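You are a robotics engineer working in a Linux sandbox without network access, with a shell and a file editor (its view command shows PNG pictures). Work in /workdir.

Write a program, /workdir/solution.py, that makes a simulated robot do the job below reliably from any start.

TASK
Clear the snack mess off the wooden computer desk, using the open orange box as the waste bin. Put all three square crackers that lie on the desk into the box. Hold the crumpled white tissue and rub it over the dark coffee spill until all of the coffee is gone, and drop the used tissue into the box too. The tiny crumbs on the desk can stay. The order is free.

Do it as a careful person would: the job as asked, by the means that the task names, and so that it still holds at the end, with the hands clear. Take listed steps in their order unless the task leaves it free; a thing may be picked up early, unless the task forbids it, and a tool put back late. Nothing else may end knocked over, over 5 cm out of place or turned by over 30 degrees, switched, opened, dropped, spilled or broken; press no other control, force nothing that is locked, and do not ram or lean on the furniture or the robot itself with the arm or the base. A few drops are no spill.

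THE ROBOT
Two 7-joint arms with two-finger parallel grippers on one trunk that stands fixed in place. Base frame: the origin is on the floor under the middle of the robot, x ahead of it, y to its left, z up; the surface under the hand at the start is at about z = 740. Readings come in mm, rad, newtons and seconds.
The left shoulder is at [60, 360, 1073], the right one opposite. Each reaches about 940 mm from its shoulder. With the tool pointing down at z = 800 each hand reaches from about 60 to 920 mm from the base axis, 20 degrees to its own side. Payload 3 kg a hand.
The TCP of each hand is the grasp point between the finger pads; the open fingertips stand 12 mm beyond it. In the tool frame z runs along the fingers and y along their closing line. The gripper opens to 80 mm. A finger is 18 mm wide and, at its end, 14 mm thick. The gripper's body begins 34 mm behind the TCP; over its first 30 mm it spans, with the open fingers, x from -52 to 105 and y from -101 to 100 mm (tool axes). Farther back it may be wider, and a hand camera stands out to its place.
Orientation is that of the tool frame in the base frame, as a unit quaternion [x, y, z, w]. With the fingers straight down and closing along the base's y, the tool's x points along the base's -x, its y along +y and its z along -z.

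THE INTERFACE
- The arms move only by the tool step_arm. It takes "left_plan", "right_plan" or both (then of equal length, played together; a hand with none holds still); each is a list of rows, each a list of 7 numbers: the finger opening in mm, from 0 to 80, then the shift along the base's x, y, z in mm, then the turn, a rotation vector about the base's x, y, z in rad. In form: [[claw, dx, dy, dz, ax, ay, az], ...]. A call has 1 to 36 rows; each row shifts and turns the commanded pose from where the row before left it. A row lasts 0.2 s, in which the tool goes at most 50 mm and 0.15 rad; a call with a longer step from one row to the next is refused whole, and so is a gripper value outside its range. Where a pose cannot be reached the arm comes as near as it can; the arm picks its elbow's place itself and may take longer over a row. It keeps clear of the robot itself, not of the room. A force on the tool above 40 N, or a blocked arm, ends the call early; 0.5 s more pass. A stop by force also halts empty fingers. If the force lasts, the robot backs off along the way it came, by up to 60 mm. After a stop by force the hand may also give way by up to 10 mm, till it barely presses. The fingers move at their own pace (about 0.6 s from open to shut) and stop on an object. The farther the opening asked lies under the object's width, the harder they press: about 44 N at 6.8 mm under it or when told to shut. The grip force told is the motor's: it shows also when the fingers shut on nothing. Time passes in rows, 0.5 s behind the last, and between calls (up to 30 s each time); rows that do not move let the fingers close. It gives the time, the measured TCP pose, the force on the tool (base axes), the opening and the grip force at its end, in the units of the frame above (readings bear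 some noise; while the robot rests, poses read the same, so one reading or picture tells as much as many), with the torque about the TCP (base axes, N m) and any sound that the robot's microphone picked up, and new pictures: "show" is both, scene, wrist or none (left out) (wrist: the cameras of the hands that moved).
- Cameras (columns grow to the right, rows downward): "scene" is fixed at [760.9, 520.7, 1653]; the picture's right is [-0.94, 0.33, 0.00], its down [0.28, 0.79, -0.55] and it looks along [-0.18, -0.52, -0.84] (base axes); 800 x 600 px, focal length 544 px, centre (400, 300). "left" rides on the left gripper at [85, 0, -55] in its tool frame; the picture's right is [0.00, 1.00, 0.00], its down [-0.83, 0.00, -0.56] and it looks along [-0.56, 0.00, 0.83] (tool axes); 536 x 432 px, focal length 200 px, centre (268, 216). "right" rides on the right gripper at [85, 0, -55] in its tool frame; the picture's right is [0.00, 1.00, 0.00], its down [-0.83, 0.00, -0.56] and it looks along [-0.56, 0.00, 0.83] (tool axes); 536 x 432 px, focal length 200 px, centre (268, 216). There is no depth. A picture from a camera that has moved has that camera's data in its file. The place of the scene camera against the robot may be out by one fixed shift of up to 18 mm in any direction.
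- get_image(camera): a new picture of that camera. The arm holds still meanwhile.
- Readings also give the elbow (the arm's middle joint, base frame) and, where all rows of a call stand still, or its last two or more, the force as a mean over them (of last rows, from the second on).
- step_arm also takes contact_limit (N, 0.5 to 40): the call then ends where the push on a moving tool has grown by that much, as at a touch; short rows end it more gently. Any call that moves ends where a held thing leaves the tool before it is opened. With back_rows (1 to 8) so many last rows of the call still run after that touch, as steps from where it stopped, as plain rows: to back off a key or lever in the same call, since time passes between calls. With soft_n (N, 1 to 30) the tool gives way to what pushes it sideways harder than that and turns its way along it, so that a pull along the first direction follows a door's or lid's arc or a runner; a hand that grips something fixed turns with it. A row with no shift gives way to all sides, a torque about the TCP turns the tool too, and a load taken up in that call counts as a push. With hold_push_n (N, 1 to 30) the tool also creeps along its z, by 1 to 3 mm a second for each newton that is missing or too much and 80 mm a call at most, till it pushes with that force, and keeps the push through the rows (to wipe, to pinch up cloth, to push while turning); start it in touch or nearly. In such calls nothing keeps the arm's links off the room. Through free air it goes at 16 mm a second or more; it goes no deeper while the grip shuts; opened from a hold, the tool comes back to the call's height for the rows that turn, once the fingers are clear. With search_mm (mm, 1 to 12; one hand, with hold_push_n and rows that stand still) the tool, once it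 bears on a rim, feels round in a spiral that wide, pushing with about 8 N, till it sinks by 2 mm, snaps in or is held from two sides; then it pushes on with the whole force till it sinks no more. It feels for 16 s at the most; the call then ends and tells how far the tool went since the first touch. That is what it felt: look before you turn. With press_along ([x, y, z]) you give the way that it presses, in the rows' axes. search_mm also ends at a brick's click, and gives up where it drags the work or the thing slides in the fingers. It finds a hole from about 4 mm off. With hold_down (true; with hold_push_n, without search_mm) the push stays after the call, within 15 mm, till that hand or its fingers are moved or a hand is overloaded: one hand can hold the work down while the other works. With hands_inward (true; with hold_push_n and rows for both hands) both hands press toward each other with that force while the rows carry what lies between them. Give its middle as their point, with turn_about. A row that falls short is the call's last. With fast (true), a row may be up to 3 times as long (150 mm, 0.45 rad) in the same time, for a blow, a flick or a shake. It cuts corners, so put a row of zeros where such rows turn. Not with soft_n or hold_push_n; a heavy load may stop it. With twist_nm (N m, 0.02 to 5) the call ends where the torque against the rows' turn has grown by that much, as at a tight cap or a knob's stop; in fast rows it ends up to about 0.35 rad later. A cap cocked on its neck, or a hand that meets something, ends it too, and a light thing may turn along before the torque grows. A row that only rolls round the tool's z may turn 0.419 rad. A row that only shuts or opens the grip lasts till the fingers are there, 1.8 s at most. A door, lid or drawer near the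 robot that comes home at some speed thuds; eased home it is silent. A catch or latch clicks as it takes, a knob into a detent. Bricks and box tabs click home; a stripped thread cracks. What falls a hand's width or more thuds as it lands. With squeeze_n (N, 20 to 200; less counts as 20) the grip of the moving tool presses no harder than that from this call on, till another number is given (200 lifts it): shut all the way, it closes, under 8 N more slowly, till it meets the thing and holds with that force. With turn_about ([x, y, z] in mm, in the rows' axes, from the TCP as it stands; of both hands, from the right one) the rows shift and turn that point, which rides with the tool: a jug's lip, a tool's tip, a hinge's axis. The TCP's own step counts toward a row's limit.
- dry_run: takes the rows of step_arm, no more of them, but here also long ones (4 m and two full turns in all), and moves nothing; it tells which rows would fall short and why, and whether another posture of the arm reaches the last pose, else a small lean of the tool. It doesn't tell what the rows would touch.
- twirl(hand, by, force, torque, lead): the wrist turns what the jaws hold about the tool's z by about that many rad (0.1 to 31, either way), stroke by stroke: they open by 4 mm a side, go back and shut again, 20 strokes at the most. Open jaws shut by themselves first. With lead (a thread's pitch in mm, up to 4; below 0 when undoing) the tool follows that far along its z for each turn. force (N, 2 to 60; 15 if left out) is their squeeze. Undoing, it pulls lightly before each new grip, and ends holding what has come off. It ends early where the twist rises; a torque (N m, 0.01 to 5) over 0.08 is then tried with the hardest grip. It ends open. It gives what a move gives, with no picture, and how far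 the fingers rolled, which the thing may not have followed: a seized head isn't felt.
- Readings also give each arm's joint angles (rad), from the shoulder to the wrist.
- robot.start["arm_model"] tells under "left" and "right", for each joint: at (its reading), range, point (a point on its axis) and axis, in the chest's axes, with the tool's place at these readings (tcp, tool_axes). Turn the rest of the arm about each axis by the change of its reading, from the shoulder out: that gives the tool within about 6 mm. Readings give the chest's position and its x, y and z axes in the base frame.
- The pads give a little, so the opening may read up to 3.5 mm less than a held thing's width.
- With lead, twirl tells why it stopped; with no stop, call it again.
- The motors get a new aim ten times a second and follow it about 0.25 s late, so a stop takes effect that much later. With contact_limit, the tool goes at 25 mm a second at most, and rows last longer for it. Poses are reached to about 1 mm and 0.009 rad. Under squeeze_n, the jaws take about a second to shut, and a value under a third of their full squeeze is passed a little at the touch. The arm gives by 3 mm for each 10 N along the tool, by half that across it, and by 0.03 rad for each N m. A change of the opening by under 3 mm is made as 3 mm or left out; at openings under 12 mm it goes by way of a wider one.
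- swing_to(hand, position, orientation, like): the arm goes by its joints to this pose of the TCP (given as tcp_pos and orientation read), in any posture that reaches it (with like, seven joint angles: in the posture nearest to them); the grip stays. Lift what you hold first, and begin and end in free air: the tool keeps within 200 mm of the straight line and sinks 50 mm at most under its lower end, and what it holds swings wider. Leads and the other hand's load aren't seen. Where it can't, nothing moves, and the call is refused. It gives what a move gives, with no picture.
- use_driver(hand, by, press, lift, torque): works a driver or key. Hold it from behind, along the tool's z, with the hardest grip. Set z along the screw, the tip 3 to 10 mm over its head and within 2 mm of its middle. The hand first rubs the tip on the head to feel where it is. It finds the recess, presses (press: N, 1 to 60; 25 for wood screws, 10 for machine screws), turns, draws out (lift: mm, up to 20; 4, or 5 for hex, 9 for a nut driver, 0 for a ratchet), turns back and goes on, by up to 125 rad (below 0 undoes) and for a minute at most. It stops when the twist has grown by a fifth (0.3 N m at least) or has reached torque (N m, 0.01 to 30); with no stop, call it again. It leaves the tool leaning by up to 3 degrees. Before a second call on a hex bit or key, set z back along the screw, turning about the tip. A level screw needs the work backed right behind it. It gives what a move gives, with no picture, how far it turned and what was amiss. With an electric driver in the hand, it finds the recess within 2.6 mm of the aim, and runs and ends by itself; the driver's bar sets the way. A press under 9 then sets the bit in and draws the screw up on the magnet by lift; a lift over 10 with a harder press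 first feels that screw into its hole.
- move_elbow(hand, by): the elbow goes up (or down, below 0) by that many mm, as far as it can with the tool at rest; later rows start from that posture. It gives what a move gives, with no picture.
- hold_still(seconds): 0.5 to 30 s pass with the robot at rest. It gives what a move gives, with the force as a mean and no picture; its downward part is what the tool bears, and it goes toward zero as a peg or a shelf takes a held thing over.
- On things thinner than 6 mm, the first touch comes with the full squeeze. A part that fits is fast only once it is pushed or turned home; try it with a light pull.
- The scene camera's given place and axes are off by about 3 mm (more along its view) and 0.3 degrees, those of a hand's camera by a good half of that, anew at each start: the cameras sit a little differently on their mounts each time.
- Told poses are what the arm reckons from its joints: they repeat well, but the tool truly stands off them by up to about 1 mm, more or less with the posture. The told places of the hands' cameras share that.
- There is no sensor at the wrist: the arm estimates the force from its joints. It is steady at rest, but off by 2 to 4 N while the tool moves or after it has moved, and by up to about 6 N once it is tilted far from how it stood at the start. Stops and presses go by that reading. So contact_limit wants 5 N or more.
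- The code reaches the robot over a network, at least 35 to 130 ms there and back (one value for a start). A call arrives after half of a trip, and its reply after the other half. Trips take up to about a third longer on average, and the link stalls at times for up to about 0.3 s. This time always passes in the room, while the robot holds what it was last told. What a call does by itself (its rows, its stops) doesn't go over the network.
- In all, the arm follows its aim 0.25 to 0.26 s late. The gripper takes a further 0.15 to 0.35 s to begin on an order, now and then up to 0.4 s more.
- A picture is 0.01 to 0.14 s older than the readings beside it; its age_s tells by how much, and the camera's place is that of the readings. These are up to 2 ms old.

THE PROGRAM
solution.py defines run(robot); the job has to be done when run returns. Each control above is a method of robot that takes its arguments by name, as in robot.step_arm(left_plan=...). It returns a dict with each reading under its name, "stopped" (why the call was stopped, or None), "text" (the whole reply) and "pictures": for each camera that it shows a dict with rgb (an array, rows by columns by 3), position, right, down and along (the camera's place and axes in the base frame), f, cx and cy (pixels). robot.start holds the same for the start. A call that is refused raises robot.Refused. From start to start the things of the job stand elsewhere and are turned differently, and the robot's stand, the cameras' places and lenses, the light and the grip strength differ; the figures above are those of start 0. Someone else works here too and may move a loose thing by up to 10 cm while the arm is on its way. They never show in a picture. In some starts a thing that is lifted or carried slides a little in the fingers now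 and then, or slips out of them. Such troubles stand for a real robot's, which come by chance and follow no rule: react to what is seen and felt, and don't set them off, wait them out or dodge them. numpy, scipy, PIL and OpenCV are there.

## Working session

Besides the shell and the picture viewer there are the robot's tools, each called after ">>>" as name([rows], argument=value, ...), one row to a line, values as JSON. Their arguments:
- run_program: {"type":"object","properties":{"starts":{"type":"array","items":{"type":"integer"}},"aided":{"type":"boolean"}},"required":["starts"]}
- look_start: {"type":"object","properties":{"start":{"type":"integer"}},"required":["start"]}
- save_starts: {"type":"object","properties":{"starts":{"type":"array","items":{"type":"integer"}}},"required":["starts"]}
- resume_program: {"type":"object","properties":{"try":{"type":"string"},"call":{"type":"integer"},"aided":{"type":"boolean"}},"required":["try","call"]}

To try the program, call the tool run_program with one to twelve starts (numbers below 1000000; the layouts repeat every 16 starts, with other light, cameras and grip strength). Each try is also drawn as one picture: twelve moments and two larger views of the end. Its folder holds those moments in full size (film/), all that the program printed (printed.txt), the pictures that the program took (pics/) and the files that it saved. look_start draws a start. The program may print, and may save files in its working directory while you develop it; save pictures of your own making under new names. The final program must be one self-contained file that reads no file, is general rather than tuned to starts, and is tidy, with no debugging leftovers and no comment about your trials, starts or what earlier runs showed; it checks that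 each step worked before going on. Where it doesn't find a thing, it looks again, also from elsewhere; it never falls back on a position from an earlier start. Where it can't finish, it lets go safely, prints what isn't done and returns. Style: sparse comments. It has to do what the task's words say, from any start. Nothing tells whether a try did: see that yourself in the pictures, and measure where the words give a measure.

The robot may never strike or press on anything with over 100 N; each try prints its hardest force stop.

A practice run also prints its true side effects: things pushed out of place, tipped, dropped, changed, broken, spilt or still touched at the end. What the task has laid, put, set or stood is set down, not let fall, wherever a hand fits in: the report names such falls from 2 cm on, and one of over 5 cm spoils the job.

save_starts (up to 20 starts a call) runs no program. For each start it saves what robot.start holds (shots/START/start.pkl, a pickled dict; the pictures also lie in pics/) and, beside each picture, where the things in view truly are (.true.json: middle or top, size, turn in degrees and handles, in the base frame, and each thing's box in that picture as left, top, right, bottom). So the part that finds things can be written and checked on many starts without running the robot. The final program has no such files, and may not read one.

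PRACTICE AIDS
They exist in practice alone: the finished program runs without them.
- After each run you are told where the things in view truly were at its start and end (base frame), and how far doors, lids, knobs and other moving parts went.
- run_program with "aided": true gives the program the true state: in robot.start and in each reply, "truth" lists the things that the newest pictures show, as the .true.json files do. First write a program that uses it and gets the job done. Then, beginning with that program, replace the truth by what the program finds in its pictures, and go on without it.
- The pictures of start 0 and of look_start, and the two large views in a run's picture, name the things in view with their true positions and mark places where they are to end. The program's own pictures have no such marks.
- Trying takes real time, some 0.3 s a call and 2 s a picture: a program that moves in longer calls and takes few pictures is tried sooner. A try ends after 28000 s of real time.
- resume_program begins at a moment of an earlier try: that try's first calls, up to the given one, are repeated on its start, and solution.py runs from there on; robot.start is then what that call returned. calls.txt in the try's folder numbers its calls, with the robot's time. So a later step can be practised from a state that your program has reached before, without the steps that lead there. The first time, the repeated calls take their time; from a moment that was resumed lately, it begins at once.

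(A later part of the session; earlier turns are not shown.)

View /tmp/a1.png

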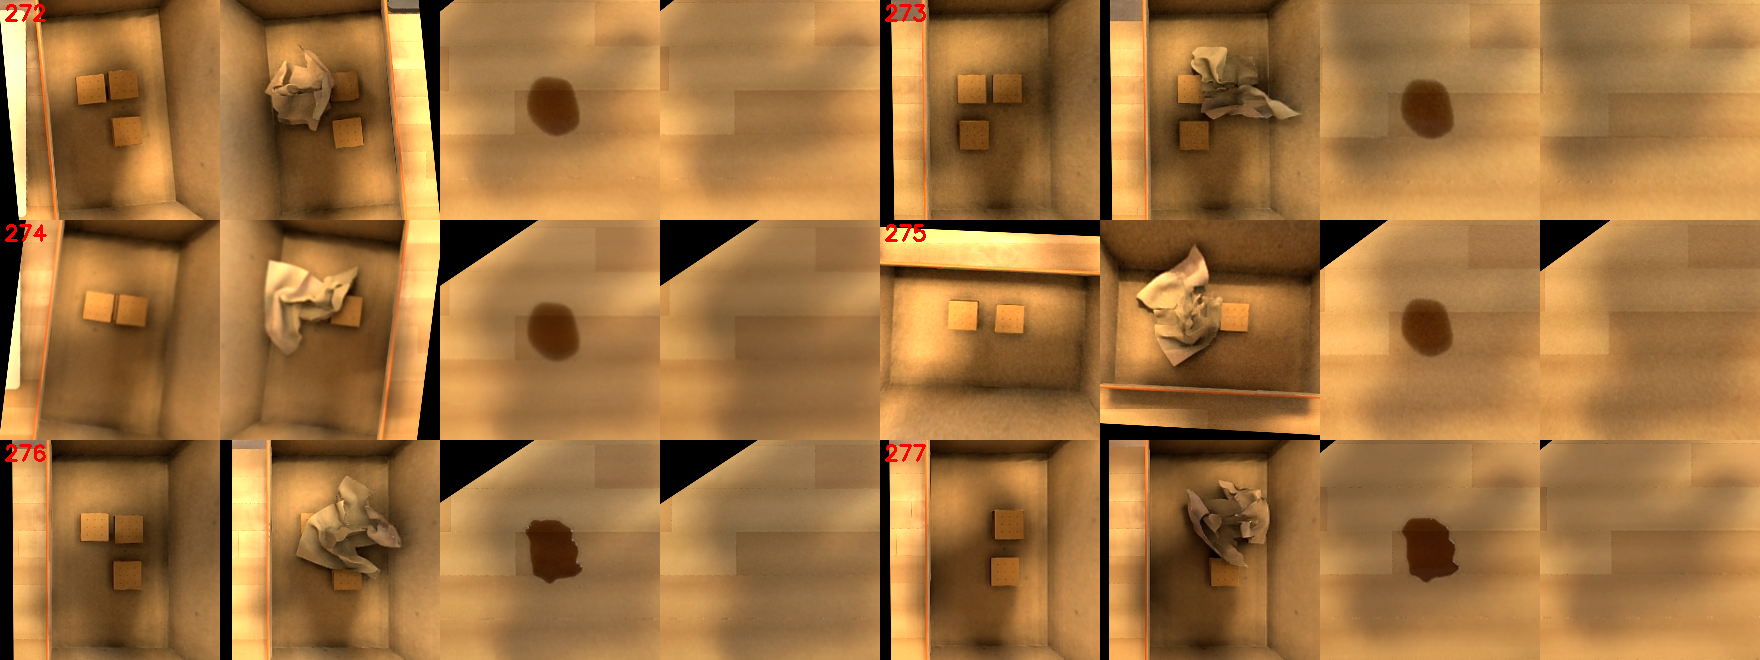

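View /tmp/a2.png

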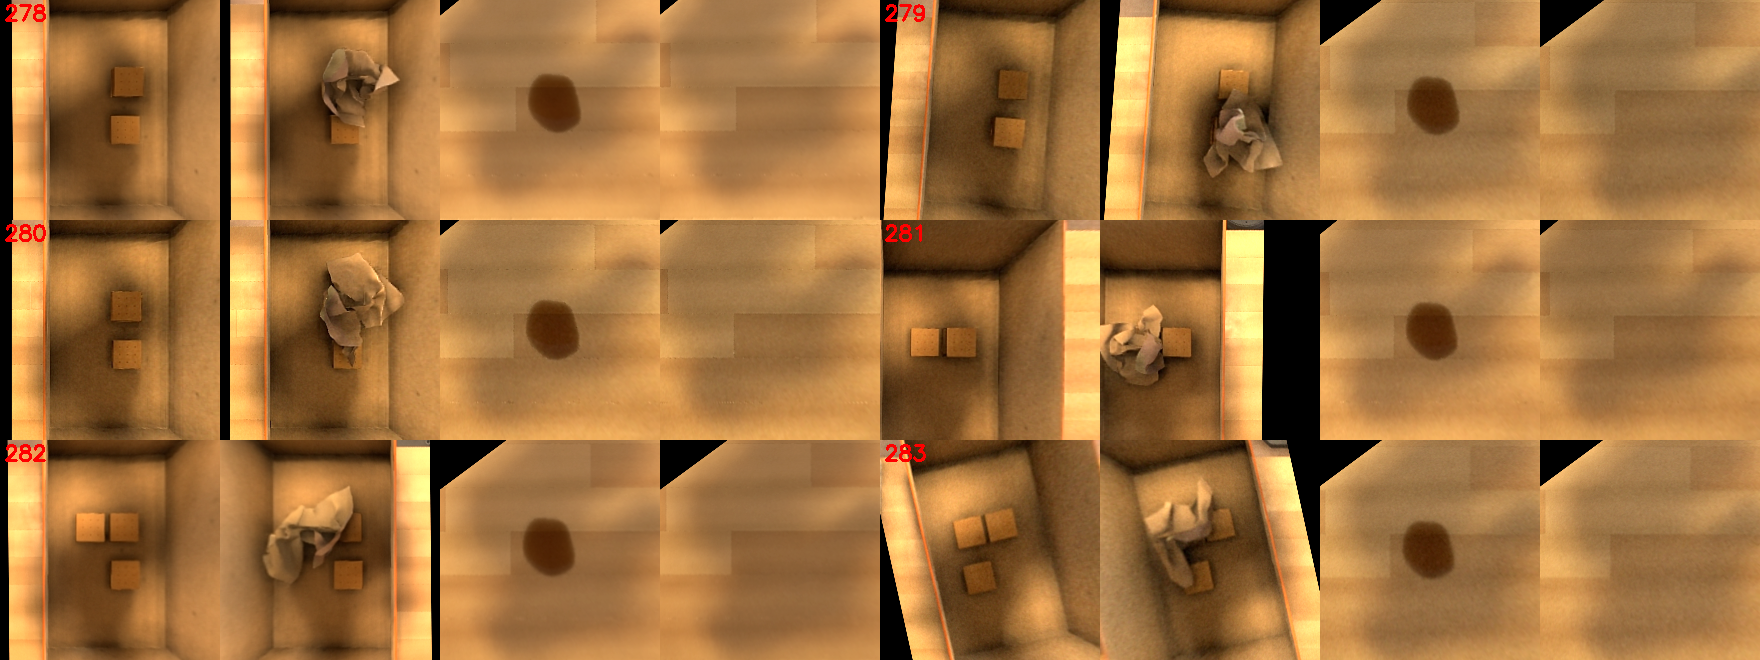

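```bash
cd /workdir && python3 dev/spills.py $(ls runs | grep 050_ | head -6) && cp /tmp/s.png /tmp/s1.png && python3 dev/spills.py $(ls runs | grep 050_ | tail -6) && cp /tmp/s.png /tmp/s2.png; cat dev/calls.py; echo; head -c 1500 runs/050_start283/calls.txt; ls runs/050_start283 runs/050_start283/film
```

```text
exec(open('/workdir/dev/rep.py').read())
for run in sys.argv[1:]:
    A=[l.split() for l in open(f'/workdir/runs/{run}/calls.txt')]
    P=[f for f in sorted(glob.glob(f'/workdir/runs/{run}/pics/*.png')) if '/000_' not in f]
    print(run);t=0;cur=[]
    for c in A:
        if c[3]=='get_image':
            f=P.pop(0);p=loadpic(f)
            if 'scene' in f: print(' '.join(cur),'| scene');cur=[];continue
            R=np.array([p['right'],p['down'],p['along']]).T@CAM.T;pos=p['position']-R@[85,0,-55]
            print(' '.join(cur),'|',c[0],f.split('_')[-1][0],pos.round().astype(int).tolist(),round(np.degrees(np.arccos(np.clip(-R[2,2],-1,1)))));cur=[]
        else: cur.append(f'{c[0]}:{float(c[1])-t:.1f}')
        t=float(c[1])

1 1.9 s step_arm
2 4.5 s step_arm
3 4.7 s get_image
4 7.7 s step_arm
5 9.5 s step_arm
6 9.7 s get_image
7 13.5 s step_arm
8 17.1 s step_arm
9 17.2 s get_image
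10 20.1 s step_arm
11 20.2 s get_image
12 21.9 s step_arm
13 22.0 s get_image
14 27.5 s step_arm
15 28.3 s step_arm
16 30.8 s step_arm
17 32.4 s step_arm
18 35.2 s step_arm
19 35.4 s get_image
20 36.9 s step_arm
21 38.2 s step_arm
22 47.6 s step_arm
23 48.5 s step_arm
24 49.8 s step_arm
25 52.0 s step_arm
26 53.2 s step_arm
27 53.4 s get_image
28 57.4 s step_arm
29 61.1 s step_arm
30 61.2 s get_image
31 64.1 s step_arm
32 64.2 s get_image
33 65.9 s step_arm
34 66.1 s get_image
35 71.7 s step_arm
36 72.5 s step_arm
37 73.4 s step_arm
38 75.5 s step_arm
39 76.5 s step_arm
40 78.2 s step_arm
41 79.4 s step_arm
42 80.8 s step_arm
43 82.3 s step_arm
44 83.7 s step_arm
45 90.9 s step_arm
46 91.0 s get_image
47 93.2 s step_arm
48 93.4 s get_image
49 95.3 s step_arm
50 95.5 s get_image
51 101.0 s step_arm
52 101.9 s step_arm
53 104.1 s step_arm
54 105.0 s step_arm
55 106.7 s step_arm
56 111.5 s step_arm
57 112.4 s step_arm
58 113.2 s step_arm
59 114.6 s step_arm
60 116.2 s step_arm
61 116.4 s get_image
62 123.0 s step_arm
63 125.9 s step_arm
64 126.0 s get_image
65 128.2 s step_arm
66 128.3 s get_image
67 130.1 s step_arm
68 130.2 s get_image
69 135.6 s step_arm
70 136.4 s step_arm
71 138.6 s step_arm
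72 140.3 s step_arm
73 143.3 s step_arm
74 143.5 s get_image
75 145.0 s step_arm
76 146.2 s step_arm
77 156.0 s step_arm
78 156.runs/050_start283:
calls.txt
film
film.png
pics
printed.txt
solution.py

runs/050_start283/film:
00_0s.png
01_20s.png
02_53s.png
03_78s.png
04_107s.png
05_130s.png
06_164s.png
07_198s.png
08_258s.png
09_306s.png
10_389s.png
11_436s.png
```

View /workdir/runs/050_start281/film.png

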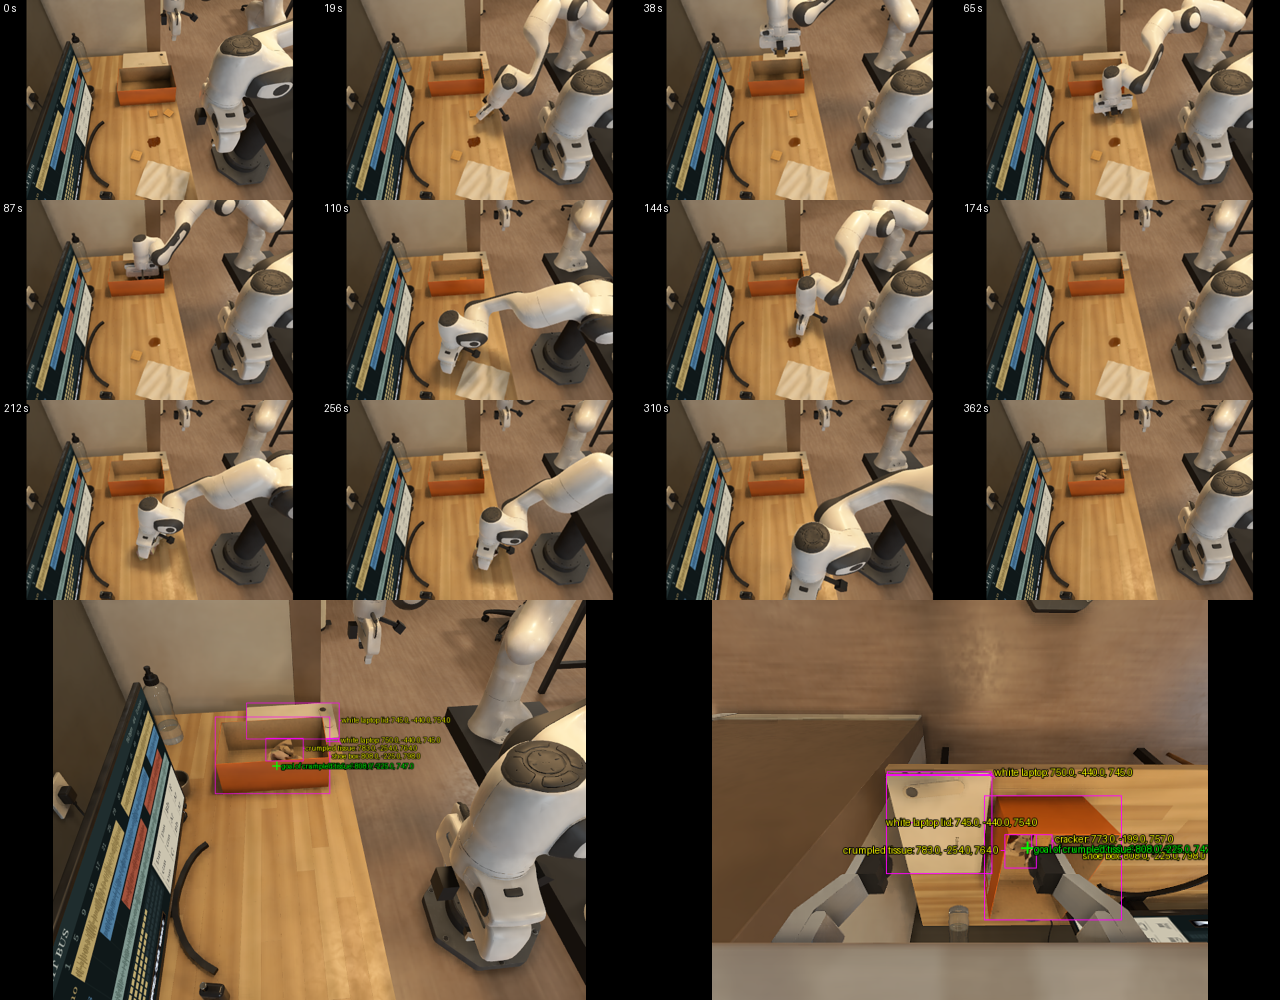

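View /workdir/runs/050_start283/film.png

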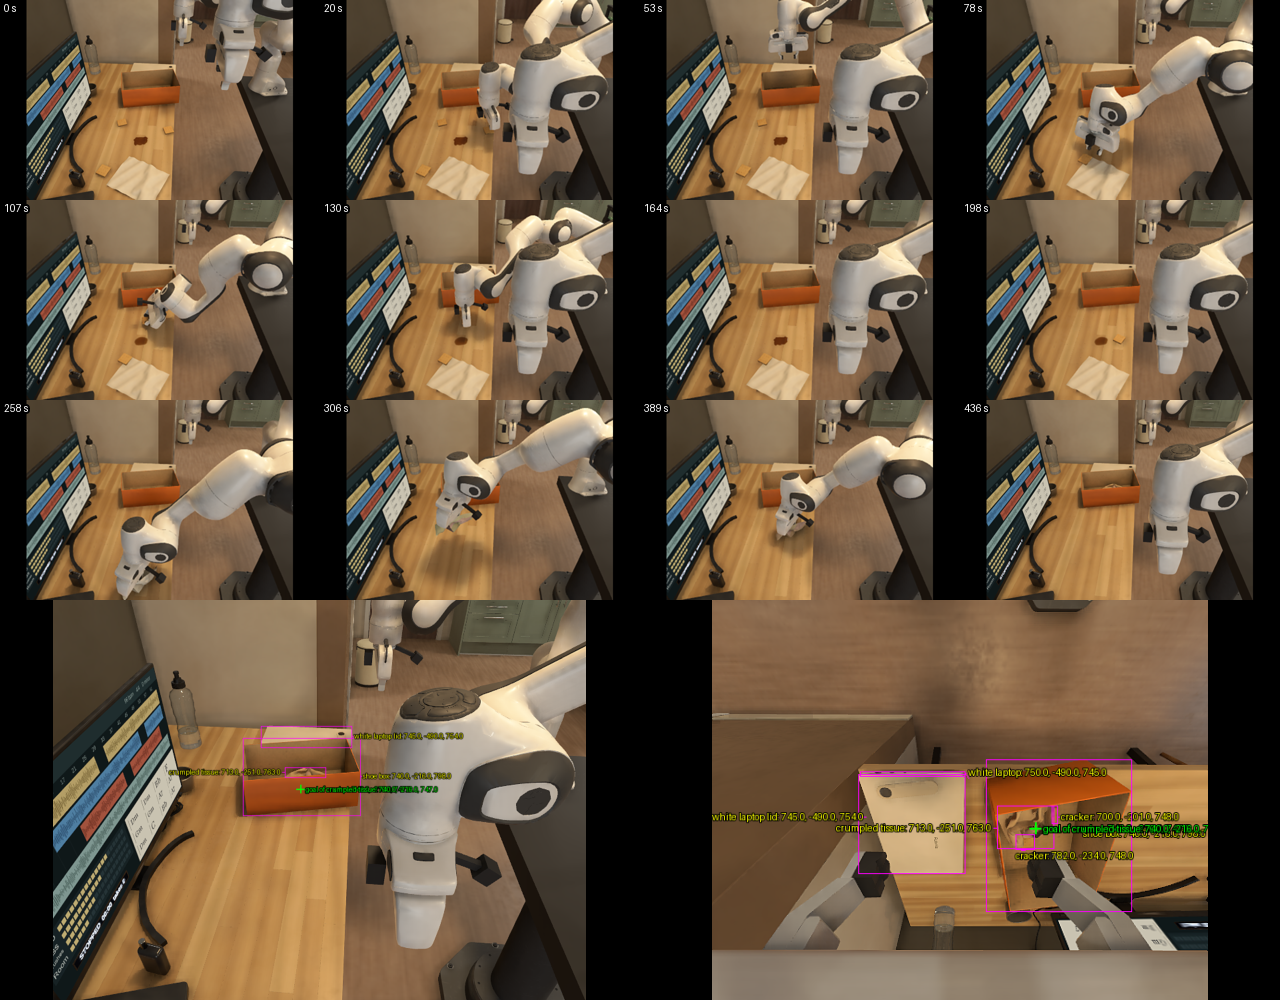

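View /tmp/s1.png

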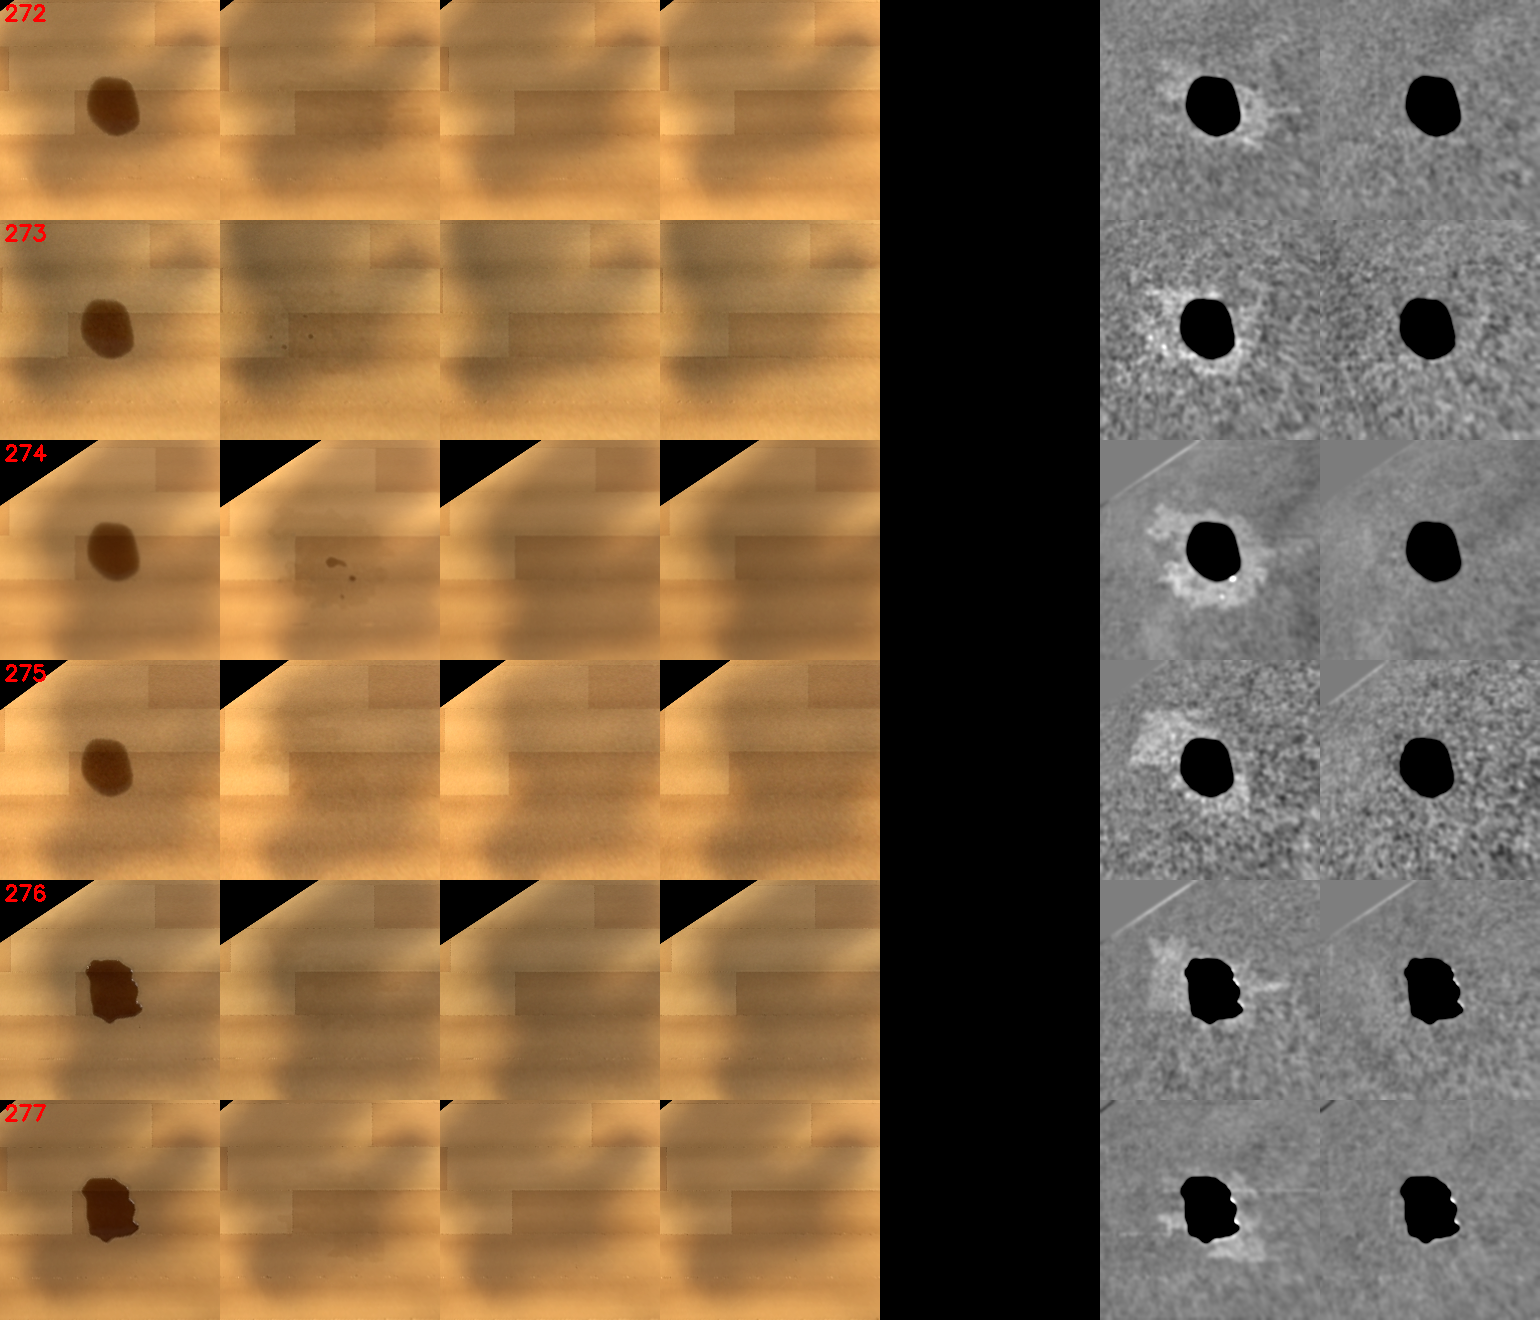

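View /tmp/s2.png

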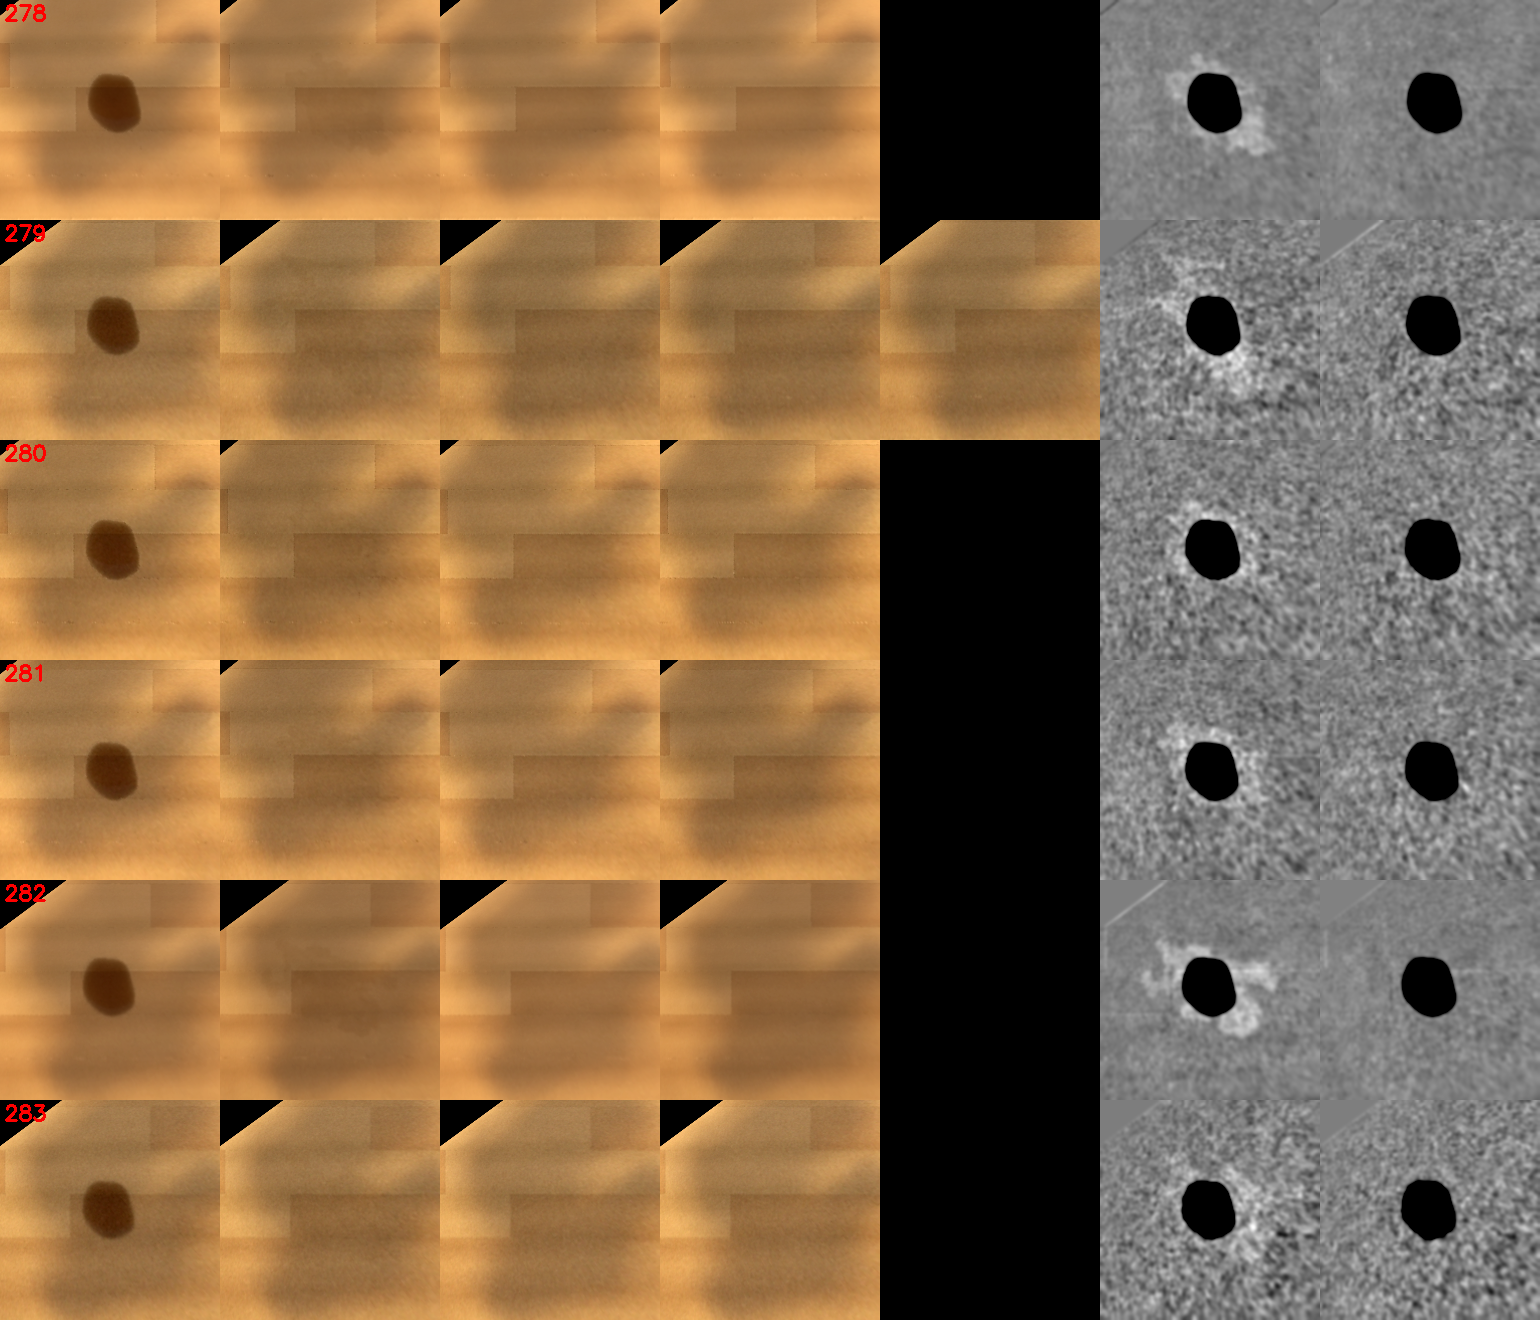

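```bash
cd /workdir && python3 - <<'E'
import glob,cv2,numpy as np
T=[]
for r in sorted(glob.glob('runs/050_*')):
    f=sorted(glob.glob(r+'/film/*.png'))[-1]
    im=cv2.resize(cv2.imread(f),(440,330),interpolation=cv2.INTER_AREA)
    cv2.putText(im,r[-3:],(4,22),0,0.8,(0,0,255),2);T.append(im)
cv2.imwrite('/tmp/last.png',np.vstack([np.hstack(T[i:i+4]) for i in range(0,12,4)]))
E
for r in runs/050_*; do cmp $r/solution.py solution.py; done; echo cmp done
```

```text
cmp done
```

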